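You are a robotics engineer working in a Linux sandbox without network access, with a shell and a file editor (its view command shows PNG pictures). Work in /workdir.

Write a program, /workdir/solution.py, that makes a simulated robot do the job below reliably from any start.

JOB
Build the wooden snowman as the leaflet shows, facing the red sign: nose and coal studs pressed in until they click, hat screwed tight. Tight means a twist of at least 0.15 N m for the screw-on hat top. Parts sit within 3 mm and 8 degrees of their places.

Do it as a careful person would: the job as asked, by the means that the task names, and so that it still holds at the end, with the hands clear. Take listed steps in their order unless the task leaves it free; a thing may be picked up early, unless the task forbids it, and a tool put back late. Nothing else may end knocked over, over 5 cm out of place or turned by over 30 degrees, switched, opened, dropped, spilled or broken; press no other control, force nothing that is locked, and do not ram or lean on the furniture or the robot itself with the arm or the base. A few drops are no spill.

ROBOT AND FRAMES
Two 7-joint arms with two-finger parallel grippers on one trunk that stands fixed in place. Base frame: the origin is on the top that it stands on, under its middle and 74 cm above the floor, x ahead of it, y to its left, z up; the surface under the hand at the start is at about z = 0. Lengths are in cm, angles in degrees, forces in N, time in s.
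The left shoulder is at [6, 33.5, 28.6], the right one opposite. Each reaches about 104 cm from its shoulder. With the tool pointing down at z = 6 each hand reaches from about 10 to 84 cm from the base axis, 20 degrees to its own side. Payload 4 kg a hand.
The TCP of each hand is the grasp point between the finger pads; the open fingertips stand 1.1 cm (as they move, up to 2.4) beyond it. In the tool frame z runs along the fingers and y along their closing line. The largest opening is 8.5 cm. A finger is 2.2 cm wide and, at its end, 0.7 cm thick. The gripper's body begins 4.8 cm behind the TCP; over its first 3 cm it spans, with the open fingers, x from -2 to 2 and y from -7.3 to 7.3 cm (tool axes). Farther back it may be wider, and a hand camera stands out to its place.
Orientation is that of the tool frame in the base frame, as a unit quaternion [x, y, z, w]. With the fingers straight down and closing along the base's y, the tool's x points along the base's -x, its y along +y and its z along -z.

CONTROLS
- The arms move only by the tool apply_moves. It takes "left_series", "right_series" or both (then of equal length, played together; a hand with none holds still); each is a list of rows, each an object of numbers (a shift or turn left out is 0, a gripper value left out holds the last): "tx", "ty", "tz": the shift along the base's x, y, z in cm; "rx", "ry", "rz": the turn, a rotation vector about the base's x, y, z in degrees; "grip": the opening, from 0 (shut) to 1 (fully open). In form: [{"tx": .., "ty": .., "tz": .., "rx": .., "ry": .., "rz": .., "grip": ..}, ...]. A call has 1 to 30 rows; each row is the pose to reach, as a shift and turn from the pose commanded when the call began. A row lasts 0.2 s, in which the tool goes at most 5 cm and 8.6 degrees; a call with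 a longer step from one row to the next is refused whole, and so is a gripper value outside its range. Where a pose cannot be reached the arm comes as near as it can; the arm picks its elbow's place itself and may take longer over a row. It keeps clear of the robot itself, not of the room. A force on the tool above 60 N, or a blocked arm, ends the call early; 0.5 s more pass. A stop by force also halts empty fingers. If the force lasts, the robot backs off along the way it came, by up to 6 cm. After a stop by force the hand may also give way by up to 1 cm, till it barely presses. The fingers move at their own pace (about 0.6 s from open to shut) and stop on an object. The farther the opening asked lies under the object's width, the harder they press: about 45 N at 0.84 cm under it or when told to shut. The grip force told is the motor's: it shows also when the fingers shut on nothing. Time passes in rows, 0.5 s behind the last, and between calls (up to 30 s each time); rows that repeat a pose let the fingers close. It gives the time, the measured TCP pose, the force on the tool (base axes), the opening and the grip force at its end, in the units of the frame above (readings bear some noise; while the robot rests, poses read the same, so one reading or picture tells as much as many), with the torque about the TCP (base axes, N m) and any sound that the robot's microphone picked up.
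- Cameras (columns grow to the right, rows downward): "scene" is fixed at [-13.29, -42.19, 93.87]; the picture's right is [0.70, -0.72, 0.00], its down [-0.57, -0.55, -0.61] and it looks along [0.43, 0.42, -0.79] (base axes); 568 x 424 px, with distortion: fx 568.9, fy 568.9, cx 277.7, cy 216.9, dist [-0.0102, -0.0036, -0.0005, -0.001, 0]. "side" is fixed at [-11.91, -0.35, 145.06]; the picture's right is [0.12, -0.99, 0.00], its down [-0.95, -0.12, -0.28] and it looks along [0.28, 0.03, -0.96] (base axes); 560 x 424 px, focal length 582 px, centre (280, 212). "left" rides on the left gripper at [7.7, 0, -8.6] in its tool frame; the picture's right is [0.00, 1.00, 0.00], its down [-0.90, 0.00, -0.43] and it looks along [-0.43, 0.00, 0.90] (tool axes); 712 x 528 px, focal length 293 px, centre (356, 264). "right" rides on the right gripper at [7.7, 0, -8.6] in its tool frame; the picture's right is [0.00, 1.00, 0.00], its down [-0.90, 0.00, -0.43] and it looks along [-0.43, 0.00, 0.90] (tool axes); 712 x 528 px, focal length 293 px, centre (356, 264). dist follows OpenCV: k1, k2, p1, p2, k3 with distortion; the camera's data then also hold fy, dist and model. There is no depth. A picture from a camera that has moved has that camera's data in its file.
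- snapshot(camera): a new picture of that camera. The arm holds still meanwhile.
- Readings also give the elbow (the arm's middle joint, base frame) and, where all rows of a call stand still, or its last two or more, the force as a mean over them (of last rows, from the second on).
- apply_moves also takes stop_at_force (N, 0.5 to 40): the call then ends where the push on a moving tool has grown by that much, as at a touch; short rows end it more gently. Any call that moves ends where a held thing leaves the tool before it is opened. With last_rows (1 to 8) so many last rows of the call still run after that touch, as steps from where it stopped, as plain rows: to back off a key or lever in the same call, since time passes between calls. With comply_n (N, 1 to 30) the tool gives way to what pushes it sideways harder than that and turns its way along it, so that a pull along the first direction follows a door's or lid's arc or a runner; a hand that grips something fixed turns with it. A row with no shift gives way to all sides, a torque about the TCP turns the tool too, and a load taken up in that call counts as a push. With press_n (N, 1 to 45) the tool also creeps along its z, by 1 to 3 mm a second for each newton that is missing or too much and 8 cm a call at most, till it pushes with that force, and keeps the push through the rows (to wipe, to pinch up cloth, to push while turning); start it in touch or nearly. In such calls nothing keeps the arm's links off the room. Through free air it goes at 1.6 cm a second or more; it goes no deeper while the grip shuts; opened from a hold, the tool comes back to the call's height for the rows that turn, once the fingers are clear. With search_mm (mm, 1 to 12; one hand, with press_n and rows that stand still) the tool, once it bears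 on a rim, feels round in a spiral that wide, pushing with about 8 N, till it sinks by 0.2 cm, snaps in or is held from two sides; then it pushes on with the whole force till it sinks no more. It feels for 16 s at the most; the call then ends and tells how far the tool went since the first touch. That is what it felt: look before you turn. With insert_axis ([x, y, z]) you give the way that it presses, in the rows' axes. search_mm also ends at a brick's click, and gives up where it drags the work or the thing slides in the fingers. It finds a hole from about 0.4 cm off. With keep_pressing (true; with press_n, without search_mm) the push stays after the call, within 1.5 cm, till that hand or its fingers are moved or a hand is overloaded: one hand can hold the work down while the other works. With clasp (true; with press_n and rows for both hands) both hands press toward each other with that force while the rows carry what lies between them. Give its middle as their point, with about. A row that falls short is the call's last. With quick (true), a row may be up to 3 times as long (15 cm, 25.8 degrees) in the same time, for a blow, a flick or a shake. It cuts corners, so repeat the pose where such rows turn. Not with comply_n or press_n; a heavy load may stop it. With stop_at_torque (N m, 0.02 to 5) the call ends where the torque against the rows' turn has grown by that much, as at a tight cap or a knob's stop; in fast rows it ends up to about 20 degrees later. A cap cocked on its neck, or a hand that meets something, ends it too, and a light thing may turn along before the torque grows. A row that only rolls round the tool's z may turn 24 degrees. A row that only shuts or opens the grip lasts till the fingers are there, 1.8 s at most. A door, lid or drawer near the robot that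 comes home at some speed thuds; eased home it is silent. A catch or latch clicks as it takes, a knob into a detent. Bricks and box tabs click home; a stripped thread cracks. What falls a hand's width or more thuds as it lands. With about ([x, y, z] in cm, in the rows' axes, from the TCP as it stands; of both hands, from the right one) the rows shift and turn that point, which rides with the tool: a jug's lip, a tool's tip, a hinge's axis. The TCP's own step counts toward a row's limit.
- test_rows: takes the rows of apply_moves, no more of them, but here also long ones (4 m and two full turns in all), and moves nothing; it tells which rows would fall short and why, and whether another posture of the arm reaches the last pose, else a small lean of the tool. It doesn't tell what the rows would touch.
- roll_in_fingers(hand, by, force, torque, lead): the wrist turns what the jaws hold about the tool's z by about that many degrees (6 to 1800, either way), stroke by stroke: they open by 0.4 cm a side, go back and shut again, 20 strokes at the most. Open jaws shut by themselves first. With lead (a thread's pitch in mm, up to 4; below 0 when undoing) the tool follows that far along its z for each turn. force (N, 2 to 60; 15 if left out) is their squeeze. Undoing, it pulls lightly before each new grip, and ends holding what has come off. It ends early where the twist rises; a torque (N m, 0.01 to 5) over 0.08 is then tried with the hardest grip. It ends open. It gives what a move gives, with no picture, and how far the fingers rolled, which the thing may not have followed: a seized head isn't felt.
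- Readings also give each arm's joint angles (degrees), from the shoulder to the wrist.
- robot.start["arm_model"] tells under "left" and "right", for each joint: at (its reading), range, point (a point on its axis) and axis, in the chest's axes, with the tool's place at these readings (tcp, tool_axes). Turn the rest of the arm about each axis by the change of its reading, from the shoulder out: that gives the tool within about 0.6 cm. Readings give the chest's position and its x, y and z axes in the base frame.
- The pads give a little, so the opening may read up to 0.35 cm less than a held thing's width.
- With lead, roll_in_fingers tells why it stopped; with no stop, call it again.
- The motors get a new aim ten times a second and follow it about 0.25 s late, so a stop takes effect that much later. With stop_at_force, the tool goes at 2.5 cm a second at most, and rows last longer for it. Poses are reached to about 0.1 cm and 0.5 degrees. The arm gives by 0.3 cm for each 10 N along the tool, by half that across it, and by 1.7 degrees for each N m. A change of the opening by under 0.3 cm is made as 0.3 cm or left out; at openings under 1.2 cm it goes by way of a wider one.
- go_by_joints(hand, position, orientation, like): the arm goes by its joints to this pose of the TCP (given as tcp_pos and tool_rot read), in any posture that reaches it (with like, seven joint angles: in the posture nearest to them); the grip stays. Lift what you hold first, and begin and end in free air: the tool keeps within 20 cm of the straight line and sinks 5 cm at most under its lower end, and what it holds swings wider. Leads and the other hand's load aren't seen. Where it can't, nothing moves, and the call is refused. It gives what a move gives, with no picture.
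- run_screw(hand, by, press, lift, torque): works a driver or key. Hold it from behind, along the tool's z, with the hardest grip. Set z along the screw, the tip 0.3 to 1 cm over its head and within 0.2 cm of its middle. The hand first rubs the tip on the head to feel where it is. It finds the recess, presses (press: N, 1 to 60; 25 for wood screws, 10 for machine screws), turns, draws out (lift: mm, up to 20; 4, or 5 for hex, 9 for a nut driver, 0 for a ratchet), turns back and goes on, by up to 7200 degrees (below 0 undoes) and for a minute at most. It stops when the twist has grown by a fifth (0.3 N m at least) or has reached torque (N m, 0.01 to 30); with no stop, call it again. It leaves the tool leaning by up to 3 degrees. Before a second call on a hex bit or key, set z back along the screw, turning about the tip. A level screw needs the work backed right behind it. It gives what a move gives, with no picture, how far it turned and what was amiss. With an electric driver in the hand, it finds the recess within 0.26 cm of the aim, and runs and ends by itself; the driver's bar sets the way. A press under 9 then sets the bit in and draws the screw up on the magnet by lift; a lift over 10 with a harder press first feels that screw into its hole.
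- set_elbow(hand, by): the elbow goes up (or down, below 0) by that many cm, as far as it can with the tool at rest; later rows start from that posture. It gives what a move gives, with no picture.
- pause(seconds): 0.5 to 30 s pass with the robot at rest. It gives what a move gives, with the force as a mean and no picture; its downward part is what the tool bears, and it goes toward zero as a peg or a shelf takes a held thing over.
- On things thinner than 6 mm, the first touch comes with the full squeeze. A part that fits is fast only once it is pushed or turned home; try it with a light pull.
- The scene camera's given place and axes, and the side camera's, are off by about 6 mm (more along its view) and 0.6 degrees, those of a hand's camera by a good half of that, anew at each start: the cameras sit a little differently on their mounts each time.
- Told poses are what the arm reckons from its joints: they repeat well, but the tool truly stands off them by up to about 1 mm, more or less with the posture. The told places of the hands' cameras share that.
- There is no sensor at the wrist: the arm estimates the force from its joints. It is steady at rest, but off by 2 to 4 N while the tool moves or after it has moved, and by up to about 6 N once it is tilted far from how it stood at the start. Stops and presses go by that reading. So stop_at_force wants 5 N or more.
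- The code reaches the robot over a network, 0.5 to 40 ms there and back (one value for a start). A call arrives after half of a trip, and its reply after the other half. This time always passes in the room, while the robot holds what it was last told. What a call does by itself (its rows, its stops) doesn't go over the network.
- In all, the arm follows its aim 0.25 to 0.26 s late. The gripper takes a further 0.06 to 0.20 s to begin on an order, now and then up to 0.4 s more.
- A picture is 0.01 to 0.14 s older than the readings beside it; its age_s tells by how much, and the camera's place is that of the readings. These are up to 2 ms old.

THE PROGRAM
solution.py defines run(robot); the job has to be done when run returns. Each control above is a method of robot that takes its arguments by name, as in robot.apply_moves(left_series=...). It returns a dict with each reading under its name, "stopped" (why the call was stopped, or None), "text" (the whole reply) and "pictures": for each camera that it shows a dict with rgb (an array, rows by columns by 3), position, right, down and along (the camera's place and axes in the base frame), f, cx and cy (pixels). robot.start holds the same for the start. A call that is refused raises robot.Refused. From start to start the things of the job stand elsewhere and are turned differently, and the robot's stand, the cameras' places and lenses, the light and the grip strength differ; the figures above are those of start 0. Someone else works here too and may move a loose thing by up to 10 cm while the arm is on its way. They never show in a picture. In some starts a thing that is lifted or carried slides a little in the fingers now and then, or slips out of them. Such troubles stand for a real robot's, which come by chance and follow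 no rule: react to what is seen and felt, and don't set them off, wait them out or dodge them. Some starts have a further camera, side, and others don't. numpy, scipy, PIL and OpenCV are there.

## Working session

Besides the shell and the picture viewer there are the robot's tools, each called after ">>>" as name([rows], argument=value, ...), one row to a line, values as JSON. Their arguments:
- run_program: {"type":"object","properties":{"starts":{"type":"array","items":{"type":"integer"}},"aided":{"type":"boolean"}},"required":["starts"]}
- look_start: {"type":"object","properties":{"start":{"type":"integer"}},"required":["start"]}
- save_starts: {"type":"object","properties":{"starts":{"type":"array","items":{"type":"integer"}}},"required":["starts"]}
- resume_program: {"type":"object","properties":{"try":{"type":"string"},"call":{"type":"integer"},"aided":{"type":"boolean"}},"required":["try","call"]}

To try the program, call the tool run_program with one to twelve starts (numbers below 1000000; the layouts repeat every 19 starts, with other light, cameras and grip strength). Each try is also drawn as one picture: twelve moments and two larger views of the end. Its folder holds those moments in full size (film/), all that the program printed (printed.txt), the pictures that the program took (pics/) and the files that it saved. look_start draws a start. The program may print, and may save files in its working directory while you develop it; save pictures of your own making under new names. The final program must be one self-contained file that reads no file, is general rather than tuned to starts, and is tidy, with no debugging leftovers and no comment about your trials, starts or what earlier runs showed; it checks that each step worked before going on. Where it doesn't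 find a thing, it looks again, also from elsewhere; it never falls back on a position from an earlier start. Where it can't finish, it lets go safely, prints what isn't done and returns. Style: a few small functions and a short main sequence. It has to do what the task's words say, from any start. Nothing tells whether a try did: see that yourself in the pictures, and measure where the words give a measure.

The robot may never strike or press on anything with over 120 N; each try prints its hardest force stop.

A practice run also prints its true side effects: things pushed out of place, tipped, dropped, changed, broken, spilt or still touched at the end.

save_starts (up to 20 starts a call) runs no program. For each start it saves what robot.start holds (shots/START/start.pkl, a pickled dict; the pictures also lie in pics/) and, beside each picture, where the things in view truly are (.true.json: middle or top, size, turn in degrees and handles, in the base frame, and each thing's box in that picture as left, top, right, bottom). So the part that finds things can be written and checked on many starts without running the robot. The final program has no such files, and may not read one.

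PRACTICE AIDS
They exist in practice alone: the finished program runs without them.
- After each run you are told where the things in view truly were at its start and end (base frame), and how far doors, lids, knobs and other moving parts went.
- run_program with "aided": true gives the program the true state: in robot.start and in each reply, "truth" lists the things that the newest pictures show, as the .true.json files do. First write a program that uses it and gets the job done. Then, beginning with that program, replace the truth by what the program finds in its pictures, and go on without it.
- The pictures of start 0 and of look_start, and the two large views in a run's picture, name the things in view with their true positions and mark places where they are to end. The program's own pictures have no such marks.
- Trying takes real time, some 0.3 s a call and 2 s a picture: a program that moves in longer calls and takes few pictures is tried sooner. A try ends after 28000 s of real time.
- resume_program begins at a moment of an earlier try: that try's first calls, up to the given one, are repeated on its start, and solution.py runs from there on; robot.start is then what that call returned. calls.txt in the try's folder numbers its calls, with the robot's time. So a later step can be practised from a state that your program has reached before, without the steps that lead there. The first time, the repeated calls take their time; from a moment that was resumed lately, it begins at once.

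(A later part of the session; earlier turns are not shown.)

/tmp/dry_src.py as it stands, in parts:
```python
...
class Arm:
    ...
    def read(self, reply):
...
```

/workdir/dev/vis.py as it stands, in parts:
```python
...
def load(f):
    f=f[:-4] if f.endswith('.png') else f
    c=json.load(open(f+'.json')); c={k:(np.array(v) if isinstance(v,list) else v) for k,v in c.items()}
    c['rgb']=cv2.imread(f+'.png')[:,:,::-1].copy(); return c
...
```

```bash
cd /workdir && cat src/h_job.py dev/aided_eyes.py dev/log.py
```

```text
# ---------------------------------------------------------------- handling the parts

def survey(cell):
    """Looks over the whole table from above, and finds what is missing."""
    for arm in sorted(cell.arms, key=is_parked):
        for x, y in ((38, 28), (14, 28), (24, 2)):
            point = np.array([x, y * SIDE[arm.hand], 0]) + cell.chance.normal(0, 1.5, 3)
            view(cell, point, [-0.25, 0, 1], 42, [arm])
    cell.eyes.find()


def search(cell, name):
    survey(cell)
    if name not in cell.things:
        raise Trouble(f'the {kind(name)} is not in sight')


def face(cell, name):
    """Looks at a ball from its front."""
    pose = cell.things[name].pose @ socket(name)
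    view(cell, pose[:3, 3], pose[:3, 2] + 0.8 * Z, 19)


def take(cell, name, plan):
    way, grip, hold = plan
    arm = reach(cell, way, hold.width + SPARE, f'to the {kind(name)}')
    part = cell.things[name]
    planned = part.pose @ grip
    cell.eyes.look(arm)
    tool = part.pose @ grip
    if norm(tool[:3, 3] - planned[:3, 3]) > 0.8 or norm(rotation_vector(tool @ inv(planned))) > 12:
        raise Trouble(f'the {kind(name)} does not lie as it did')
    arm.move(tool @ shift(0, 0, 1 - HOVER))
    if not arm.move(tool, touch=12):
        raise Trouble(f'something is in the way to the {kind(name)}')
    arm.move(tool)
    arm.fingers(0)
    if abs(arm.width - hold.width) > 0.4:
        cell.eyes.forget(name)
        raise Trouble(f'the fingers missed the {kind(name)}')
    arm.held_width, arm.way_out = arm.width, None
    local = inv(arm.pose) @ part.pose
    cell.eyes.put(name, arm, shift(0, -apply(local, hold.height * Z)[1], 0) @ local)
    arm.step(LIFT * Z, speed=5)


def widths_of(arm):
    return arm.width, arm.width + LOOSE


def free_spots(cell, name):
    """Places on the table with room all round, the handiest first."""
    spots = np.array([(x, y, 0) for x in range(16, 42, 3) for y in range(-36, 40, 3)], float)
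    others = [thing.body() for thing in cell.things.values() if thing.name != name]
    spheres = np.vstack([TRUNK, cell.clutter, placed(cell.site, np.array([[0, 0, 0, DISC + 4]]))] + others)
    spheres = spheres[spheres[:, 2] < 12]
    room = (norm(spots[:, None, :2] - spheres[:, :2], axis=-1) - spheres[:, 3]).min(1)
    merit = np.minimum(room, 9) - 0.06 * norm(spots - cell.things[name].pose[:3, 3], axis=1)
    merit += cell.chance.normal(0, 0.3, len(spots)) - 0.1 * abs(spots[:, 0] - 30) - 0.03 * abs(spots[:, 1])
    return spots[np.argsort(-merit)]


def rests(cell, name):
    """Poses to put a part down in, the better ones first, and whether it may be rolled about its axis there."""
    if name == 'stand':
        yield cell.site @ shift(0.05 * Z), False
        return
    spots = free_spots(cell, name)
    for tilt in RESTS[kind(name)]:
        for attempt, drop in enumerate((0.05, 0.05, 0.05, 0.4, 0.4, 0.9, 0.9)):
            yaw = cell.chance.uniform(0, 360) if tilt else 180
            pose = shift(spots[3 * attempt]) @ turn(Z, yaw) @ turn(Y, tilt) @ shift(0, 0, -HOLDS[kind(name)][0].height)
            yield shift(0, 0, drop - lowest(name, pose)) @ pose, bool(tilt or attempt or name not in BALLS)


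def put_down(cell, arm):
    part = cell.load(arm)
    for goal, any_roll in rests(cell, part.name):
        tools = goal @ (ROLLS if any_roll else ROLLS[:1]) @ inv(part.local)
        way = best_way(cell, approach(tools, LIFT * Z), widths_of(arm), arms=[arm])
        if way:
            break
    reach(cell, way, widths_of(arm)[1], f'to put the {kind(part.name)} down')
    arm.move(way.path[-1], touch=7)
    pose = part.pose
    cell.eyes.put(part.name, None, shift(0, 0, -lowest(part.name, pose)) @ pose)
    back_out(cell, arm)
    view(cell, part.pose[:3, 3], Z - 0.4 * X, 32 if part.name == 'stand' else 22)


def set_aside(cell, name):
    """Moves a part to where it's out of the way or easier to take."""
    for goal, any_roll in rests(cell, name):
        plan = plan_transfer(cell, name, goal, LIFT * Z, any_roll, HOLDS[kind(name)])
        if plan:
            take(cell, name, plan)
            return put_down(cell, plan[0].arm)
    raise Trouble(f'the {kind(name)} cannot be gripped')


def in_the_way(cell, site):
    """The loose parts that lie where the stand and the hands need room."""
    return [name for name, thing in cell.things.items() if name in SEATS and thing.base is None
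            and (norm(thing.body()[:, :2] - site[:2, 3], axis=1) < DISC + 2 + thing.body()[:, 2]).any()]


def choose_site(cell):
    """Where the stand is to be: facing the robot, with room for a hand on either side."""
    stand, best = cell.things['stand'].pose, None
    fixed = np.vstack([cell.clutter] + [cell.things[name].body() for name in ('board', 'leaflet') if name in cell.things])
    for x in range(29, 38):
        for y in range(2, 25):
            site = shift(x, y, 0) @ turn(Z, 180)
            room = (norm(fixed[:, :2] - [x, y], axis=1) - fixed[:, 3]).min() - DISC
            merit = min(room, 5) - len(in_the_way(cell, site)) - 0.3 * abs(x - 33) - 0.1 * abs(y - 13)
            if best is None or merit > best[0]:
                best = merit, site
    return best[1]


def set_up(cell, name):
    blocking = in_the_way(cell, cell.site)
    set_aside(cell, blocking[0] if blocking else name)


def entry(name):
    """How far from its seat a part starts on its straight way in."""
    return SEATS[name].depth + 2.2


def stop_gap(name):
    """How far from its seat a part is let go."""
    return 0.25 if name in PUSH_FITS else dict(hat=0.75, tree=0.4).get(name, 0.05)


def fetch(cell, name):
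    if name in BALLS:
        face(cell, name)
    seat = cell.seat(name)
    goal, way = seat @ shift(stop_gap(name) * Z), (entry(name) - stop_gap(name)) * seat[:3, 2]
    plan = plan_transfer(cell, name, goal, way, name not in BALLS, HOLDS[kind(name)][:1])
    if plan:
        take(cell, name, plan)
    else:
        set_aside(cell, name)


def insert(cell, name):
    """Brings a held part before its rod or hole, lines it up by sight, slides it in and lets go."""
    part, seat = cell.things[name], SEATS[name]
    arm, rolls, end = part.base, ROLLS[:1] if name in BALLS else ROLLS, stop_gap(name)

    def tool(gap, roll):
        return cell.seat(name) @ shift(gap * Z) @ roll @ inv(part.local)

    axis = cell.seat(name)[:3, 2]
    way = best_way(cell, approach(tool(end, rolls), (entry(name) - end) * axis), widths_of(arm), arms=[arm])
    if way is None:
        return put_down(cell, arm)
    roll = rolls[way.index]
    reach(cell, way, widths_of(arm)[1], f'to the place of the {kind(name)}')
    for gap in (1.2, 0.4):
        cell.eyes.look(arm)
        arm.move(tool(seat.depth + gap, roll), speed=5)
    arm.move(tool(seat.depth + 0.3, roll))
    if not arm.move(tool(max(seat.depth - 1.2, end), roll), touch=8) and name != 'hat':
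        arm.press(-axis, 8, search_mm=3)
    left = (part.pose[:3, 3] - cell.seat(name)[:3, 3]) @ axis - end
    if left > 0.3 and name != 'hat':
        arm.step(-left * axis, touch=10)
    cell.eyes.look(arm)
    local = inv(cell.things[seat.base].pose) @ part.pose
    if norm(local[:3, 3] - seat.pose[:3, 3]) > end + 0.45:
        raise Trouble(f'the {kind(name)} did not go in')
    if name == 'hat':
        arm.roll(540, TIGHT)
    twist = heading((inv(seat.pose) @ local)[:, 0])
    cell.eyes.put(name, cell.things[seat.base], seat.pose @ shift(end * (name in FASTENED) * Z) @ turn(Z, twist))
    back_out(cell, arm)
    face(cell, name) if name in BALLS else cell.eyes.look(arm)


def straighten(cell, name):
    """Turns a ball on the rod till it faces the sign."""
    ball, hold = cell.things[name], HOLDS[name][0]
    back = turn(Z, -heading(ball.local[:, 0]))
    around = np.concatenate([shift(hold.height * Z) @ ROLLS[::2] @ lean(0, tilt) for tilt in (0, 42, -57, -70, -85)])
    around = around @ shift(0, 0, 1 - fingertip(hold.width))
    before, after = ball.pose @ around, ball.pose @ back @ around
    paths = np.concatenate([approach(before, -5 * before[:, :3, 2]), approach(after, -5 * after[:, :3, 2])[:, ::-1]], 1)
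    way = best_way(cell, paths, (hold.width, hold.width + SPARE), [name])
    arm = reach(cell, way, hold.width + SPARE, f'to turn the {name} ball')
    if not arm.move(before[way.index], touch=10):
        raise Trouble(f'something is in the way to the {name} ball')
    arm.fingers(0)
    arm.move(after[way.index])
    arm.way_out = way.path[-1], hold.width + SPARE
    cell.eyes.put(name, ball.base, ball.local @ back)
    back_out(cell, arm)
    face(cell, name)


def click_in(cell, name):
    """Pinches a stud or the nose home against the back of its ball."""
    ball = cell.things[SEATS[name].base]
    radius, height = BALLS[ball.name]
    span = 2 * radius + PROFILES[kind(name)][-1][-2] - SEATS[name].depth
    tilts = np.arange(-50, -91, -8)
    around = np.array([shift(span / 2 + 0.1 - radius, 0, height / 2) @ lean(yaw, tilt) for yaw in (90, -90) for tilt in tilts])
    around = around @ shift(0, 0, 0.9 - fingertip(span))
    tools = ball.pose @ around
    way = best_way(cell, approach(tools, -6 * tools[:, :3, 2]), (span, OPEN), [ball.name, name])
    arm = reach(cell, way, OPEN, f'to press the {kind(name)} in')
    cell.eyes.look(arm)
    if not arm.move(ball.pose @ around[way.index], touch=10):
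        raise Trouble(f'something is in the way to the {kind(name)}')
    for width in (span + 0.1, span - 0.3, 0):
        arm.fingers(width)
        if arm.reply.get('heard'):
            break
    home = arm.reply.get('heard') and arm.width < span + 0.2 or abs(arm.width - span) < 0.12
    if home:
        cell.fastened.add(name)
        cell.eyes.put(name, ball, SEATS[name].pose)
    back_out(cell, arm)
    face(cell, ball.name)
    if not home:
        raise Trouble(f'the {kind(name)} did not click')


def hold_stand(cell, arm):
    """Presses the stand to the table with shut fingers."""
    tools = np.array([turn(Z, yaw) @ shift(5.4, 0, PLATE + 0.75) @ lean(aside, tilt) @ shift(0, 0, -fingertip(0))
                      for yaw in range(30, 360, 30) for aside in (-30, 0, 30) for tilt in (-48, -60)])
    tools = cell.things['stand'].pose @ tools
    tools[:, 2, 3] += PAD * abs(tools[:, 2, 0]) - 0.35
    way = best_way(cell, approach(tools, -4 * tools[:, :3, 2]), [0], arms=[arm])
    reach(cell, way, 0, 'to hold the stand')
    arm.move(way.path[-1], touch=8)
    arm.press(-Z, 20, keep_pressing=True)


def screw_tight(cell, name):
    """One hand holds the stand while the other screws the hat down."""
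    hat, hold = cell.things[name], HOLDS[name][0]
    around = grips(name, hat.pose, hold, 0)
    way = best_way(cell, approach(hat.pose @ around, 5 * Z), (hold.width, hold.width + SPARE), [name])
    arm = reach(cell, way, hold.width + SPARE, 'to the hat')
    hold_stand(cell, cell.other(arm))
    cell.eyes.look(arm)
    if not arm.move(hat.pose @ around[way.index], touch=10):
        raise Trouble('something is in the way to the hat')
    tight = any(arm.roll(900, TIGHT) for _ in range(4))
    cell.eyes.put(name, hat.base, SEATS[name].pose)
    back_out(cell, arm)
    back_out(cell, cell.other(arm))
    cell.eyes.look(arm)
    if not tight or hat.local[2, 3] > SEATS[name].pose[2, 3] + 0.25:
        raise Trouble('the hat is not tight')
    cell.fastened.add(name)


# ---------------------------------------------------------------- the job

def need(cell, name):
    """The action that a part needs next; None if it is done."""
    part = cell.things.get(name)
    if part is None:
        return search
    if name == 'stand':
        off = inv(cell.site) @ part.pose
        built_on = any(thing.base is part for thing in cell.things.values())
        return None if built_on or norm(off[:3, 3]) < 1.5 and abs(heading(off[:, 0])) < 10 else set_up
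    if part.base in cell.arms:
        return insert
    if part.base is not cell.things[SEATS[name].base]:
        return fetch
    if name in BALLS and abs(heading(part.local[:, 0])) > 3.5:
        return straighten
    if name in FASTENED and name not in cell.fastened:
        return screw_tight if name == 'hat' else click_in
    return None


def next_step(cell):
    return next(((action, name) for name in ('stand', *SEATS) if (action := need(cell, name))), None)


def recover(cell, keep=None):
    """Gets the hands out of a tight place, and puts down what they hold, but for the part to keep."""
    for arm in cell.arms:
        if cell.load(arm) and arm.held_width is None:
            cell.eyes.forget(cell.load(arm).name)
        back_out(cell, arm)
        if cell.load(arm) and cell.load(arm).name != keep:
            put_down(cell, arm)


def run(robot):
    cell = Cell(robot)
    survey(cell)
    cell.site = choose_site(cell)
    troubles = 0
    while troubles < 6 and (step := next_step(cell)):
        action, name = step
        try:
            action(cell, name)
        except Trouble as trouble:
            print(f'{name}: {trouble}')
            troubles += 1
            recover(cell, name if name != 'stand' else None)
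    for arm in cell.arms:
        park(cell, arm)
    print('done' if next_step(cell) is None else f'not done: {next_step(cell)[1]}')
MIDDLE = dict(stud=1, nose=1.8, twig=3.05, broom=4.4, tree=3.55, hat=1.2, brim=.55, scarf=.45, big=2.7, middle=2.25, head=1.85, stand=9.3)
class Eyes:
    def __init__(s, cell):
        s.cell = cell; s.truth = true_poses(cell.robot.start['truth']); s.k = 0
        cell.clutter = np.vstack([slab(shift(30, 0, 7), 60, 120, 12), chain([66, -40, 14], [66, 60, 14], 14, 8)])
    def put(s, name, base, local):
        t = s.cell.things.setdefault(name, Thing(name, base, local)); t.base, t.local = base, local
    def forget(s, name): s.cell.things.pop(name, None)
    def look(s, arm):
        r = s.cell.robot.snapshot(camera=arm.hand); P = true_poses(r['truth']); s.k += 1
        s.truth = [p for p in s.truth if not any(q[0] == p[0] and (q[0] not in ('stud', 'twig') or norm(q[1][:3, 3] - p[1][:3, 3]) < 2) for q in P)] + P
        before = {n: (getattr(t.base, 'hand', None) or getattr(t.base, 'name', None), t.pose) for n, t in s.cell.things.items()}
        moved = []
        for name, t in list(s.cell.things.items()):
            if kind(name) not in MIDDLE: continue
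            C = [(norm(np.array(tr['centre']) - apply(t.pose, MIDDLE[n] * Z)), T, tr) for n, T, tr in P if n == kind(name)]
            if not C: continue
            d, T, tr = min(C, key=lambda c: c[0])
            if d > 2 and kind(name) in ('stud', 'twig') and len(C) < 2 and (t.base is not None or any(kind(o) == kind(name) and o != name and norm(u.pose[:3, 3] - T[:3, 3]) < 6 and norm(apply(u.pose, MIDDLE[kind(o)] * Z) - tr['centre']) < 2 for o, u in s.cell.things.items())): continue
            if d > .13 or name in BALLS and abs((heading(T[:, 0]) - heading(t.pose[:, 0]) + 180) % 360 - 180) > 1.5 or t.base is arm: log('     truth', name, tr['centre'], tr['yaw'], tr['tilt'], 'model', apply(t.pose, MIDDLE[kind(name)] * Z), '%.0f' % heading(t.pose[:, 0]))
            if t.base is None:
                t.local = T if name in BALLS or kind(name) in ('stand', 'stud', 'nose') else shift(T[:3, 3] - t.local[:3, 3]) @ t.local
                if d > 2: moved.append(name)
            elif d > 2: s.forget(name); moved.append(name)
            elif name in BALLS and t.base is not arm: t.local = shift(t.local[:3, 3]) @ turn(Z, heading(T[:, 0]) - heading(t.base.pose[:, 0]))
            elif d > .12 and t.base is arm: t.local = inv(arm.pose) @ shift(np.array(tr['centre']) - apply(t.pose, MIDDLE[kind(name)] * Z)) @ t.pose
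            elif name == 'hat' and t.base is not arm: t.local = shift(0, 0, tr['foot_top_z'][0])
        pickle.dump(dict(pic={k: v for k, v in r['pictures'][arm.hand].items() if k != 'rgb'}, call=s.cell.robot.n, hand=arm.hand, tool=arm.pose, width=arm.width, other=(s.cell.other(arm).joints, s.cell.other(arm).width), joints=arm.joints, truth=r['truth'], before=before), open('look_%03d.pkl' % s.k, 'wb'))
        if moved: raise Trouble(f'moved {moved}')
    def find(s):
        s.cell.clutter = chain([72, -60, 20], [72, 70, 20], 6)
        for n, T, tr in s.truth[::-1]:
            if any(kind(m) == n and norm(t.pose[:3, 3] - T[:3, 3]) < 2 for m, t in s.cell.things.items()): continue
            for m in ([n + '1', n + '2'] if n in ('stud', 'twig') else [n]):
                if m not in s.cell.things: s.put(m, None, T); break


# ================================================================ DEV ONLY
import pickle, time, os
np.set_printoptions(precision=2, suppress=True, linewidth=220)
NAMES = {'snowman stand': 'stand', 'big snowball': 'big', 'middle snowball': 'middle', 'snowman head': 'head', 'knitted scarf ring': 'scarf', 'top hat brim': 'brim', 'twig arm': 'twig', 'little fir tree': 'tree', 'toy broom': 'broom', 'screw-on hat top': 'hat', 'carrot nose': 'nose', 'coal stud': 'stud', 'peg board': 'board', 'snowman leaflet': 'leaflet'}
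def true_poses(truth):
    P = []
    for t in truth:
        n = NAMES.get(t['name'])
        if not n: continue
        c = np.array(t['centre'], float); a = t['yaw']
        if n in ('stand', 'big', 'middle', 'head'): T = shift(c[0], c[1], t['foot_top_z'][0]) @ turn(Z, a - 90)
        elif n == 'stud': T = shift(c) @ turn(Z, a + 180) @ turn(Y, 180 - t['tilt']) @ shift(0, 0, -1)
        elif n == 'nose': T = shift(c) @ turn(Z, a) @ turn(Y, t['tilt']) @ shift(0, 0, -1.8)
        elif n == 'leaflet': T = shift(c[0], c[1], 0) @ turn(Z, a) @ shift(0, -9.65, 0)
        else: T = shift(c[0], c[1], t['foot_top_z'][0]) @ turn(Z, a)
        P.append((n, T, t))
    return P
LOGFILE = 'log.txt'
def log(*a):
    open(LOGFILE, 'a').write(' '.join(str(x) for x in a) + '\n')
class Spy:
    def __init__(s, robot):
        s.robot, s.n, s.start, s.Refused, s.last = robot, 0, robot.start, robot.Refused, robot.start
    def __getattr__(s, name):
        def call(**kw):
            s.n += 1
            try: r = getattr(s.robot, name)(**kw)
            except s.Refused as e:
                log(f'[{s.n}] {name} REFUSED {e}'); raise
            s.last = r
            if name == 'snapshot':
                log(f'[{s.n}] snap', kw['camera']); return r
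            h = kw.get('hand') or ('left' if 'left_series' in kw else 'right'); g = lambda k: np.array(r[h + '_' + k])
            opt = {k: v for k, v in kw.items() if k in ('stop_at_force', 'press_n', 'search_mm', 'by', 'stop_at_torque')}
            if 'like' in kw: opt = 'dq %d' % abs(g('joint angles') - kw['like']).max()
            ex = {k: v for k, v in r.items() if not k.startswith(('left_', 'right_', 'chest', 'left joints', 'right joints', 'stopped')) and k not in ('text', 'truth', 'pictures', 't')}
            log(f"[{s.n}] {r['t']:.0f}s", name[:5], h[0], g('tcp_pos'), 'F', g('contact_force'), 'Tz', g('torque')[2], 'w', g('gripper_width'), g('gripper_force'), g('joint angles').round().astype(int), opt or '', (r['stopped'] or '')[:60], ex or '', 'REACH' if 'out of reach' in r['text'] else '')
            return r
        return call
def traced(f):
    def g(cell, *a, **k):
        t = time.process_time(); log('>>', f.__name__, *[x for x in a if isinstance(x, str)])
        try: return f(cell, *a, **k)
        except Trouble as e:
            log('!!', f.__name__, e); raise
    g.__name__ = f.__name__
    return g
for _n in 'survey search face take put_down set_aside set_up fetch insert straighten click_in hold_stand screw_tight recover'.split():
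    if _n in globals(): globals()[_n] = traced(globals()[_n])
_plan_transfer = plan_transfer
def plan_transfer(cell, name, goal, way, any_roll, holds):
    t = time.process_time(); p = _plan_transfer(cell, name, goal, way, any_roll, holds)
    log('   plan', name, goal[:3, 3], None if p is None else (p[0].arm.hand, round(float(p[0].value), 2), 'h', p[2].height, 'tilt %.0f' % angle(-p[1][:3, 2], Z), 'cam', 'low' if p[1][2, 0] < 0 else 'high'), '%.1fs' % (time.process_time() - t))
    return p
_reach = reach
def reach(cell, way, width, purpose):
    if way: log('   way', purpose, way.arm.hand, round(float(way.value), 2), 'z', way.path[-1][:3, 2], 'x', way.path[-1][:3, 0])
    return _reach(cell, way, width, purpose)
_run = run
def run(robot):
    t = time.process_time()
    try: _run(Spy(robot))
    finally: log('cpu', time.process_time() - t)
```

```bash
cd /workdir && cat dev/dry.py dev/dryall.sh dev/vis.py dev/mont.py; ls shots/0 shots/0/pics; python3 -c "
import json
t=json.load(open('shots/0/pics/000_left.true.json'))
print(json.dumps(t)[:3000])"
```

```text
import sys, json, glob, numpy as np, os
sys.path.insert(0, '/workdir/dev')
src = ''.join(open(f).read() + '\n' for f in sorted(glob.glob('/workdir/src/[a-eg-z]_*.py'))) + open('/workdir/dev/aided_eyes.py').read() + open('/workdir/dev/log.py').read()
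open('/tmp/dry_src.py', 'w').write(src)
exec(compile(src, '/tmp/dry_src.py', 'exec'))
def layout(s):
    T = {}
    for f in glob.glob(f'/workdir/shots/{s}/pics/*.true.json'):
        for t in json.load(open(f))['things']: T[(t['name'], tuple(t['centre']))] = t
    L = list(T.values()); names = [t['name'] for t in L]
    tw = [np.array(t['centre'][:2]) for t in L if t['name'] == 'twig arm']; br = [t for t in L if t['name'] == 'toy broom']
    if 'peg board' not in names:
        a = br[0]['yaw']; c = np.array(br[0]['centre'][:2]) - (turn(Z, a)[:2, :2] @ [8, 2.8])
        L.append(dict(name='peg board', centre=[*c, .9], yaw=a, tilt=0, foot_top_z=[0, 1.8]))
    if 'snowman leaflet' not in names: L.append(dict(name='snowman leaflet', centre=[57, 12, 13.3], yaw=-90, tilt=0, foot_top_z=[0, 26.5]))
    for n, k in (('coal stud', 2), ('carrot nose', 1), ('screw-on hat top', 1), ('little fir tree', 1), ('top hat brim', 1)):
        for i in range(k - names.count(n)): L.append(dict(name=n, centre=[22 + 8 * i + (len(n) % 3) * 0, -30 - len(n) % 7, .65 if n[0] == 'c' else 1], yaw=30, tilt={'coal stud': 90, 'carrot nose': 104}.get(n, 0), foot_top_z=[0, 1]))
    return L
class Fake:
    class Refused(Exception): pass
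    def __init__(s, lay):
        import pickle
        st = pickle.load(open(f'/workdir/shots/{lay}/start.pkl', 'rb')); s.t = 0
        s.T = {h: pose_of(np.array(st[h + '_tcp_pos']), Rotation.from_quat(st[h + '_tool_rot']).as_matrix()) for h in SIDE}
        s.q = {h: np.array(st[h + '_joint angles']) for h in SIDE}; s.w = {h: 8.5 for h in SIDE}
        s.truth = layout(lay); s.start = s.reply(); s.cell = None
    def reply(s, **kw):
        r = dict(t=s.t, stopped=None, text='', truth=s.truth)
        for h in SIDE:
            r.update({h + '_tcp_pos': s.T[h][:3, 3].tolist(), h + '_tool_rot': Rotation.from_matrix(s.T[h][:3, :3]).as_quat(), h + '_joint angles': s.q[h], h + '_gripper_width': s.w[h], h + '_gripper_force': 0, h + '_contact_force': [0, 0, 0], h + '_torque': [0, 0, 0]})
        r.update(kw); return r
    def apply_moves(s, left_series=None, right_series=None, **kw):
        h = 'left' if left_series else 'right'; rows = left_series or right_series; r = rows[-1]; ex = {}
        d = np.array([r.get(k, 0) for k in ('tx', 'ty', 'tz')]); w = [r.get(k, 0) for k in ('rx', 'ry', 'rz')]
        s.t += .5 + max(.2 * len(rows), norm(d) / 2.5 if 'stop_at_force' in kw else 0)
        s.T[h] = pose_of(s.T[h][:3, 3] + d, Rotation.from_rotvec(w, degrees=True).as_matrix() @ s.T[h][:3, :3])
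        q = nearest_posture(h, s.T[h], s.q[h])
        if q is None: log('UNREACHABLE')
        else: s.q[h] = q
        if 'grip' in r:
            s.w[h] = r['grip'] * 8.5; f = sys._getframe(); 
            while f and f.f_code.co_name not in ('take', 'click_in', 'straighten', 'reach', 'back_out'): f = f.f_back
            if f and 'hold' in f.f_locals and r['grip'] == 0: s.w[h] = f.f_locals['hold'].width
            if f and f.f_code.co_name == 'click_in': s.w[h] = f.f_locals['span']; ex = dict(heard='snap')
        return s.reply(**ex)
    def go_by_joints(s, hand, position, orientation, like):
        s.t += .9 + abs(s.q[hand] - like).max() / 50
        s.T[hand] = pose_of(np.array(position), Rotation.from_quat(orientation).as_matrix()); s.q[hand] = np.array(like); return s.reply()
    def roll_in_fingers(s, hand, **kw): s.t += 60; s.w[hand] = 4.2; return s.reply(stopped='torque asked')
def dry_look(s, arm): s.cell.robot.robot.t += .2; s.k += 1; log('snap', s.k)
Eyes.look = dry_look
if __name__ == '__main__':
    for lay in map(int, sys.argv[1:]):
        LOGFILE = f'/tmp/dry_{lay}.txt'; open(LOGFILE, 'w'); t0 = time.time()
        f = Fake(lay); print('== layout', lay)
        try: run(f)
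        except Trouble as e: print('FATAL', e)
        L = open(LOGFILE).read()
        print('   sim %.0f cpu %.0f' % (f.t, time.time() - t0), 'aside', [l.split()[-1] for l in L.split('\n') if l.startswith('>> set_aside')], 'unreach', L.count('UNREACH'), 'pics', L.count('snap '))
cd /workdir/dev; (python dry.py 0 1 2 3 4 5 6 7 8 9 > /tmp/a.txt 2>&1 & python dry.py 10 11 12 13 14 15 16 17 18 > /tmp/b.txt 2>&1; wait); cat /tmp/a.txt /tmp/b.txt | uniq -c
import cv2,numpy as np,json
def load(f):
    f=f[:-4] if f.endswith('.png') else f
    c=json.load(open(f+'.json')); c={k:(np.array(v) if isinstance(v,list) else v) for k,v in c.items()}
    c['rgb']=cv2.imread(f+'.png')[:,:,::-1].copy(); return c
def proj(c,P):
    d=np.asarray(P)-c['position']; z=d@c['along']
    return np.stack([c['cx']+c['f']*(d@c['right'])/z,c['cy']+c['f']*(d@c['down'])/z],-1)
def rect(c,o,u,v,ur,vr,s=30,grid=1,gamma=1):
    U,V=np.meshgrid(np.arange(ur[0]*s,ur[1]*s)/s,np.arange(vr[1]*s,vr[0]*s,-1)/s)
    P=np.array(o)+U[...,None]*np.array(u)+V[...,None]*np.array(v)
    m=proj(c,P).astype(np.float32)-.5
    im=cv2.remap(c['rgb'],m[...,0],m[...,1],cv2.INTER_CUBIC)
    im=(255*(im/255.)**gamma).astype(np.uint8); g=im.copy()
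    if grid:
        for a in np.arange(np.ceil(ur[0]),ur[1],grid):
            x=int(round((a-ur[0])*s)); cv2.line(g,(x,0),(x,g.shape[0]),(255,255,0) if a%5==0 else (0,255,255),1)
            if a%1==0: cv2.putText(im,'%d'%a,(x+1,12),0,.4,(255,0,0),1);cv2.putText(g,'%d'%a,(x+1,12),0,.4,(255,0,0),1)
        for a in np.arange(np.ceil(vr[0]),vr[1],grid):
            y=int(round((vr[1]-a)*s)); cv2.line(g,(0,y),(g.shape[1],y),(255,255,0) if a%5==0 else (0,255,255),1)
            if a%1==0: cv2.putText(im,'%d'%a,(1,y-1),0,.4,(255,0,0),1);cv2.putText(g,'%d'%a,(1,y-1),0,.4,(255,0,0),1)
        im=cv2.addWeighted(im,.65,g,.35,0)
    return im
def save(f,im): cv2.imwrite(f,np.ascontiguousarray(im[:,:,::-1]))
import cv2,numpy as np,sys,os
out=sys.argv[1]; cols=int(sys.argv[2]); sc=float(sys.argv[3]); ims=[]
for f in sys.argv[4:]:
    im=cv2.imread(f)
    if not ims: H,W=im.shape[:2]
    im=cv2.resize(im,(int(W*sc),int(H*sc)),interpolation=cv2.INTER_AREA if sc<1 else cv2.INTER_CUBIC)
    cv2.putText(im,os.path.basename(f)[:-4],(5,18),0,.6,(0,255,255),2); ims.append(im)
while len(ims)%cols: ims.append(ims[0]*0)
cv2.imwrite(out,np.vstack([np.hstack(ims[i:i+cols]) for i in range(0,len(ims),cols)]))
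shots/0:
pics
start.pkl

shots/0/pics:
000_left.json
000_left.png
000_left.true.json
000_right.json
000_right.png
000_right.true.json
000_scene.json
000_scene.png
000_scene.true.json
000_side.json
000_side.png
000_side.true.json
{"time_s": 0.0, "things": [{"name": "snowman stand", "centre": [15.4, -8.4, 9.3], "size": [14.2, 14.2, 18.6], "yaw": 102.0, "tilt": 0, "foot_top_z": [0.0, 18.6]}, {"name": "big snowball", "centre": [26.8, 9.9, 2.7], "size": [5.7, 5.4, 5.7], "yaw": -97.0, "tilt": 90, "foot_top_z": [0.0, 5.4], "box": [277, 0, 334, 61]}, {"name": "middle snowball", "centre": [27.1, 29.1, 2.3], "size": [5.0, 4.5, 4.9], "yaw": -137.0, "tilt": 90, "foot_top_z": [0.0, 4.5], "box": [465, 0, 518, 61]}, {"name": "snowman head", "centre": [39.7, 25.8, 1.9], "size": [4.2, 3.7, 4.1], "yaw": -46.0, "tilt": 90, "foot_top_z": [0.0, 3.7], "box": [425, 140, 461, 176]}, {"name": "knitted scarf ring", "centre": [30.4, 44.7, 0.5], "size": [3.7, 3.7, 0.9], "yaw": -5.0, "tilt": 0, "foot_top_z": [0.0, 0.9], "box": [595, 51, 632, 91]}, {"name": "top hat brim", "centre": [17.3, 7.6, 0.6], "size": [4.5, 4.5, 1.1], "yaw": -154.0, "tilt": 0, "foot_top_z": [0.0, 1.1]}, {"name": "twig arm", "centre": [40.3, -9.9, 3.5], "size": [1.4, 1.4, 6.1], "yaw": 2.0, "tilt": 0, "foot_top_z": [0.4, 6.5], "box": [128, 162, 161, 177]}, {"name": "twig arm", "centre": [40.5, -14.9, 3.5], "size": [1.4, 1.4, 6.1], "yaw": 2.0, "tilt": 0, "foot_top_z": [0.4, 6.5], "box": [84, 164, 122, 179]}, {"name": "little fir tree", "centre": [30.2, -2.5, 3.6], "size": [3.1, 3.1, 7.1], "yaw": 39.0, "tilt": 0, "foot_top_z": [0.0, 7.1], "box": [170, 50, 212, 86]}, {"name": "toy broom", "centre": [41.0, -25.9, 4.8], "size": [1.6, 1.6, 8.8], "yaw": -88.0, "tilt": 0, "foot_top_z": [0.4, 9.2], "box": [0, 168, 36, 179]}, {"name": "screw-on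 hat top", "centre": [34.0, 12.4, 1.2], "size": [2.8, 2.8, 2.4], "yaw": -43.0, "tilt": 0, "foot_top_z": [0.0, 2.4], "box": [321, 93, 346, 121]}, {"name": "carrot nose", "centre": [39.4, 17.3, 0.6], "size": [1.3, 1.3, 3.7], "yaw": 86.0, "tilt": 104, "foot_top_z": [-0.5, 1.7], "box": [360, 150, 388, 161]}, {"name": "coal stud", "centre": [36.6, -3.9, 0.7], "size": [1.4, 1.4, 2.0], "yaw": 93.0, "tilt": 90, "foot_top_z": [0.0, 1.4], "box": [193, 126, 212, 138]}, {"name": "coal stud", "centre": [45.8, -32.2, 0.7], "size": [1.4, 1.4, 2.0], "yaw": -94.0, "tilt": 90, "foot_top_z": [0.0, 1.4], "box": [1, 201, 22, 212]}, {"name": "peg board", "centre": [37.9, -18.0, 0.9], "size": [21.0, 10.4, 1.8], "yaw": -88.0, "tilt": 0, "foot_top_z": [0.0, 1.8], "box": [0, 91, 190, 191]}, {"name": "snowman leaflet", "centre": [57.5, 5.5, 13.3], "size": [42.0, 19.3, 26.5], "yaw": -92.0, "tilt": 0, "foot_top_z": [0.0, 26.5], "box": [0, 215, 482, 488]}]}
```

View /workdir/dev/lay.png

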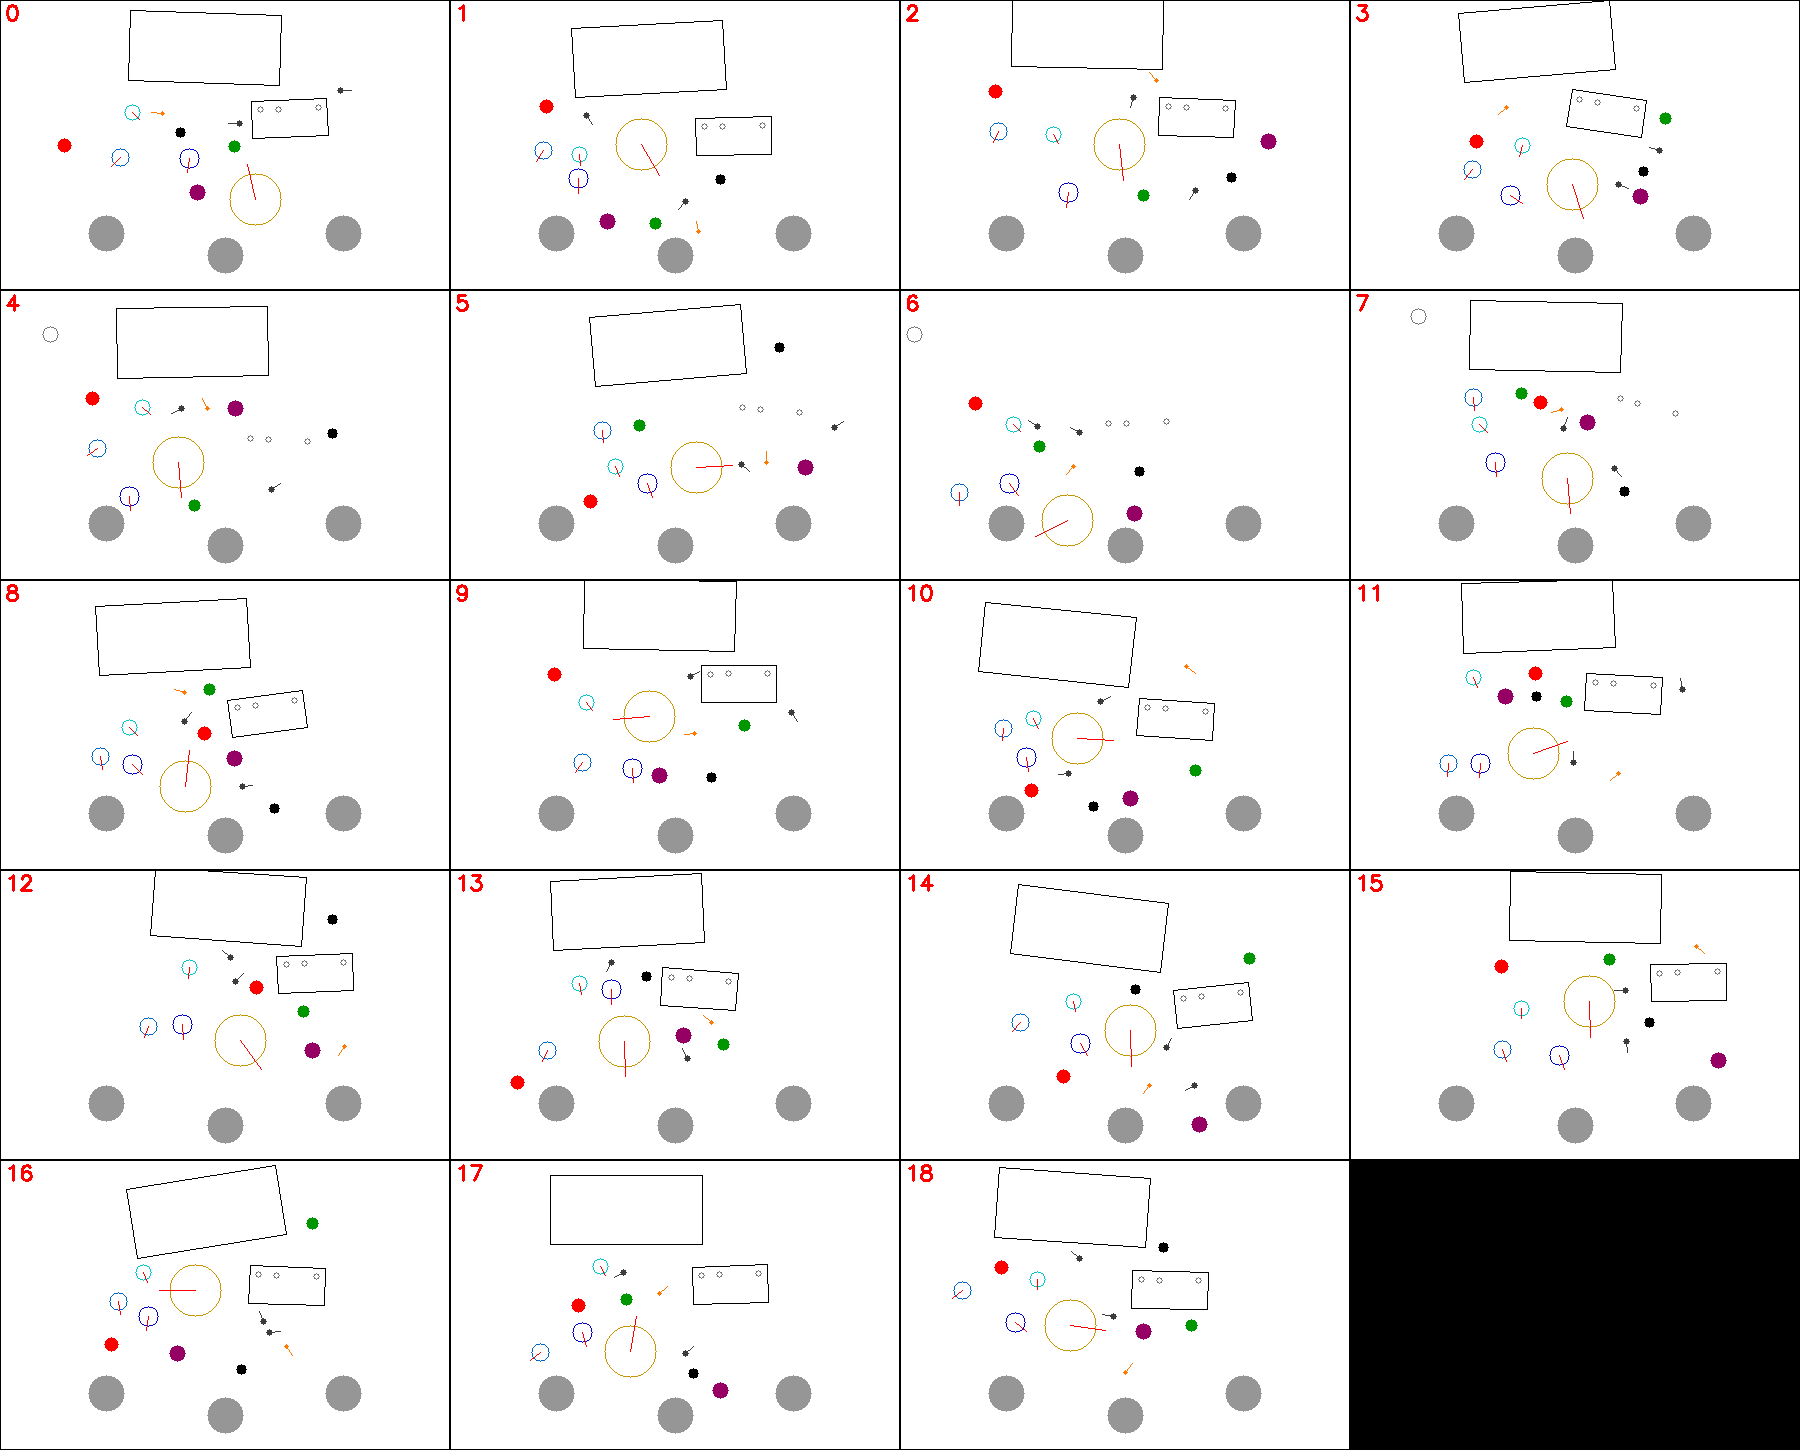

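View /workdir/start0/pics/000_scene.png

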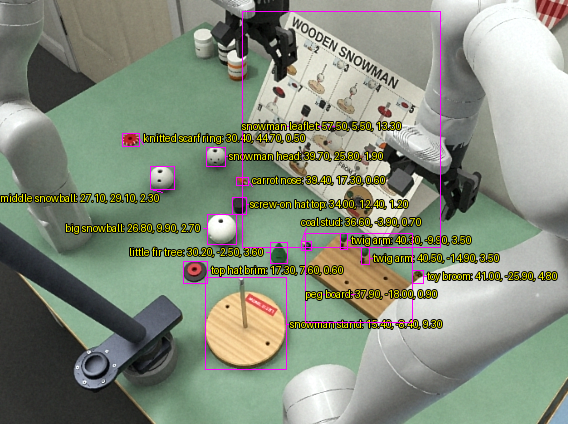

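```bash
cd /workdir && cat src/[a-eg-z]_*.py dev/aided_eyes.py dev/log.py > solution.py && python -c "import ast;ast.parse(open('solution.py').read())"
```

```text
(no output)
```

>>> run_program(starts=[102,106,105,0], aided=true)

```text
start 102: the program ran to its end; ended at 1032 s after 445 calls; force stops 0; side effects: none; picture: runs/017_start102/film.png
truly, at the start (base frame, cm): snowman stand middle [18.6, 2.2, 9.3], turned -85.0 degrees; big snowball middle [23.0, 22.1, 2.7], turned -85.0 degrees; middle snowball middle [40.9, 28.1, 2.3], turned -89.0 degrees; snowman head middle [33.5, 26.4, 1.9], turned -48.0 degrees; knitted scarf ring middle [39.5, 9.6, 0.5], turned 0.0 degrees; top hat brim middle [34.1, -3.6, 0.6], turned -168.0 degrees; twig arm middle [40.7, -12.6, 3.5], turned -15.0 degrees; twig arm middle [39.4, -17.4, 3.5], turned -15.0 degrees; little fir tree middle [42.2, 15.0, 3.6], turned -84.0 degrees; toy broom middle [36.6, -28.0, 4.8], turned -105.0 degrees; screw-on hat top middle [15.0, -13.8, 1.2], turned 142.0 degrees; carrot nose middle [37.7, 3.7, 0.6], turned 107.0 degrees; coal stud middle [32.5, 3.1, 0.7], turned -21.0 degrees; coal stud middle [21.3, -11.1, 0.7], turned -140.0 degrees; snowman leaflet middle [57.9, 8.1, 13.3], turned -91.0 degrees; peg board middle [36.0, -19.6, 0.9], turned -105.0 degrees
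truly, at the end (base frame, cm): snowman stand middle [33.2, 13.6, 9.3], turned -157.0 degrees; big snowball middle [33.3, 13.5, 4.5], turned -157.0 degrees; middle snowball middle [33.3, 13.5, 9.4], turned -157.0 degrees; snowman head middle [33.3, 13.5, 14.4], turned -157.0 degrees; knitted scarf ring middle [33.2, 13.6, 12.1], turned 0.0 degrees; top hat brim middle [33.2, 13.6, 16.8], turned 164.0 degrees; twig arm middle [40.7, -12.6, 3.5], turned -15.0 degrees; twig arm middle [39.4, -17.4, 3.5], turned -15.0 degrees; little fir tree middle [28.1, 38.9, 3.6], turned -45.0 degrees; toy broom middle [36.6, -28.0, 4.8], turned -105.0 degrees; screw-on hat top middle [33.2, 13.6, 18.6], turned 107.0 degrees; carrot nose middle [37.7, 3.7, 0.6], turned 107.0 degrees; coal stud middle [32.5, 3.1, 0.7], turned -21.0 degrees; coal stud middle [33.1, 19.1, 2.4], turned -176.0 degrees
head: the fingers missed the head
stud1: moved ['stud1']
stud1: the stud cannot be gripped
stud1: the stud cannot be gripped
stud1: the stud cannot be gripped
stud1: the stud cannot be gripped
not done: stud1

start 106: the program ran to its end; ended at 1234 s after 587 calls; force stops 0; side effects: none; picture: runs/017_start106/film.png
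truly, at the start (base frame, cm): snowman stand middle [22.6, 11.4, 9.3], turned 20.0 degrees; big snowball middle [20.0, 26.3, 2.7], turned -92.0 degrees; middle snowball middle [19.8, 35.1, 2.3], turned -94.0 degrees; snowman head middle [43.8, 28.2, 1.9], turned -68.0 degrees; knitted scarf ring middle [45.0, 11.1, 0.5], turned 12.0 degrees; top hat brim middle [38.6, 19.4, 0.6], turned 14.0 degrees; twig arm middle [42.4, -5.7, 3.5], turned -3.0 degrees; twig arm middle [42.1, -10.7, 3.5], turned -3.0 degrees; little fir tree middle [37.1, 2.4, 3.6], turned -158.0 degrees; toy broom middle [41.5, -21.7, 4.8], turned -93.0 degrees; screw-on hat top middle [38.5, 10.8, 1.2], turned -83.0 degrees; carrot nose middle [17.0, -12.2, 0.6], turned 127.0 degrees; coal stud middle [20.1, 0.4, 0.7], turned 0.0 degrees; coal stud middle [40.4, -29.8, 0.7], turned 7.0 degrees; peg board middle [39.1, -13.5, 0.9], turned -93.0 degrees; snowman leaflet middle [60.9, 10.2, 13.3], turned -88.0 degrees
truly, at the end (base frame, cm): snowman stand middle [32.4, 21.0, 9.3], turned -92.0 degrees; big snowball middle [32.4, 21.0, 4.5], turned -93.0 degrees; middle snowball middle [32.5, 21.0, 9.4], turned -93.0 degrees; snowman head middle [32.5, 21.0, 14.4], turned -93.0 degrees; knitted scarf ring middle [32.5, 21.0, 12.1], turned 5.0 degrees; top hat brim middle [32.4, 21.0, 16.8], turned -10.0 degrees; twig arm middle [32.6, 24.5, 11.8], turned -64.0 degrees; twig arm middle [32.2, 17.6, 11.8], turned -5.0 degrees; little fir tree middle [33.2, 26.1, 4.2], turned -9.0 degrees; toy broom middle [30.6, 16.1, 4.9], turned -101.0 degrees; screw-on hat top middle [32.4, 21.0, 18.6], turned -39.0 degrees; carrot nose middle [29.6, 21.2, 14.4], turned 87.0 degrees; coal stud middle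 [30.0, 21.2, 9.4], turned -93.0 degrees; coal stud middle [29.6, 21.2, 4.5], turned -93.0 degrees
hat: the left arm fell short
done

start 105: the program ran to its end; ended at 1488 s after 727 calls; force stops 0; side effects: none; picture: runs/017_start105/film.png
truly, at the start (base frame, cm): snowman stand middle [26.9, 13.1, 9.3], turned -4.0 degrees; big snowball middle [21.5, 27.3, 2.7], turned -83.0 degrees; middle snowball middle [29.7, 33.8, 2.3], turned -95.0 degrees; snowman head middle [32.3, 25.5, 1.9], turned -62.0 degrees; knitted scarf ring middle [12.5, 26.1, 0.5], turned -7.0 degrees; top hat brim middle [10.1, -1.6, 0.6], turned -41.0 degrees; twig arm middle [35.4, -6.3, 3.5], turned -4.0 degrees; twig arm middle [35.1, -11.3, 3.5], turned -4.0 degrees; little fir tree middle [17.9, -19.5, 3.6], turned 63.0 degrees; toy broom middle [34.3, -22.3, 4.8], turned -94.0 degrees; screw-on hat top middle [8.0, 8.8, 1.2], turned -165.0 degrees; carrot nose middle [46.7, -17.1, 0.6], turned -128.0 degrees; coal stud middle [37.0, 6.8, 0.7], turned -63.0 degrees; coal stud middle [17.2, 15.6, 0.7], turned 95.0 degrees; snowman leaflet middle [52.9, 18.8, 13.3], turned -96.0 degrees; peg board middle [32.1, -14.1, 0.9], turned -94.0 degrees
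truly, at the end (base frame, cm): snowman stand middle [29.1, 14.1, 9.3], turned -94.0 degrees; big snowball middle [29.2, 14.1, 4.5], turned -95.0 degrees; middle snowball middle [29.2, 14.1, 9.4], turned -96.0 degrees; snowman head middle [29.2, 14.1, 14.4], turned -95.0 degrees; knitted scarf ring middle [29.1, 14.0, 12.1], turned -29.0 degrees; top hat brim middle [29.1, 14.1, 16.8], turned 167.0 degrees; twig arm middle [29.5, 17.5, 11.7], turned -95.0 degrees; twig arm middle [28.7, 10.6, 11.7], turned 22.0 degrees; little fir tree middle [30.1, 19.3, 4.1], turned -57.0 degrees; toy broom middle [27.1, 9.2, 4.9], turned -12.0 degrees; screw-on hat top middle [29.1, 14.1, 18.6], turned -164.0 degrees; carrot nose middle [26.3, 14.3, 14.4], turned 85.0 degrees; coal stud middle [26.7, 14.3, 9.4], turned -96.0 degrees; coal stud middle [26.4, 14.4, 4.5], turned -95.0 degrees; carousel pillar middle [37.5, -76.0, 7.1], turned -90.0 degrees
stand: the part slipped out of the fingers
big: the right arm was stopped: stopped (right hand): the arm was blocked (hand on something outside); the commanded pose is now the measured one
stud1: the stud did not click
tree: the part slipped out of the fingers
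done

start 0: the program ran to its end; ended at 1431 s after 656 calls; force stops 0; side effects: none; picture: runs/017_start0/film.png
truly, at the start (base frame, cm): snowman stand middle [15.4, -8.4, 9.3], turned 102.0 degrees; big snowball middle [26.8, 9.9, 2.7], turned -97.0 degrees; middle snowball middle [27.1, 29.1, 2.3], turned -137.0 degrees; snowman head middle [39.7, 25.8, 1.9], turned -46.0 degrees; knitted scarf ring middle [30.4, 44.7, 0.5], turned -5.0 degrees; top hat brim middle [17.3, 7.6, 0.6], turned -154.0 degrees; twig arm middle [40.3, -9.9, 3.5], turned 2.0 degrees; twig arm middle [40.5, -14.9, 3.5], turned 2.0 degrees; little fir tree middle [30.2, -2.5, 3.6], turned 39.0 degrees; toy broom middle [41.0, -25.9, 4.8], turned -88.0 degrees; screw-on hat top middle [34.0, 12.4, 1.2], turned -43.0 degrees; carrot nose middle [39.4, 17.3, 0.6], turned 86.0 degrees; coal stud middle [36.6, -3.9, 0.7], turned 93.0 degrees; coal stud middle [45.8, -32.2, 0.7], turned -94.0 degrees; peg board middle [37.9, -18.0, 0.9], turned -88.0 degrees; snowman leaflet middle [57.5, 5.5, 13.3], turned -92.0 degrees
truly, at the end (base frame, cm): snowman stand middle [32.0, 12.6, 9.3], turned -131.0 degrees; big snowball middle [32.1, 12.6, 4.5], turned -131.0 degrees; middle snowball middle [32.1, 12.6, 9.4], turned -130.0 degrees; snowman head middle [32.1, 12.6, 14.4], turned -131.0 degrees; knitted scarf ring middle [32.1, 12.6, 12.1], turned -92.0 degrees; top hat brim middle [32.1, 12.6, 16.8], turned 160.0 degrees; twig arm middle [40.3, -9.9, 3.5], turned 2.0 degrees; twig arm middle [40.5, -14.9, 3.5], turned 2.0 degrees; little fir tree middle [30.2, -2.5, 3.6], turned 39.0 degrees; toy broom middle [41.0, -25.9, 4.8], turned -88.0 degrees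; screw-on hat top middle [32.0, 12.6, 18.6], turned -142.0 degrees; carrot nose middle [29.8, 14.6, 14.4], turned -131.0 degrees; coal stud middle [30.2, 14.1, 9.4], turned 50.0 degrees; coal stud middle [29.9, 14.5, 4.5], turned -131.0 degrees
big: there is no free way for the right arm
nose: there is no free way for the left arm
nose: there is no free way for the left arm
nose: there is no free way for the left arm
nose: there is no free way for the left arm
nose: there is no free way for the left arm
not done: nose
```

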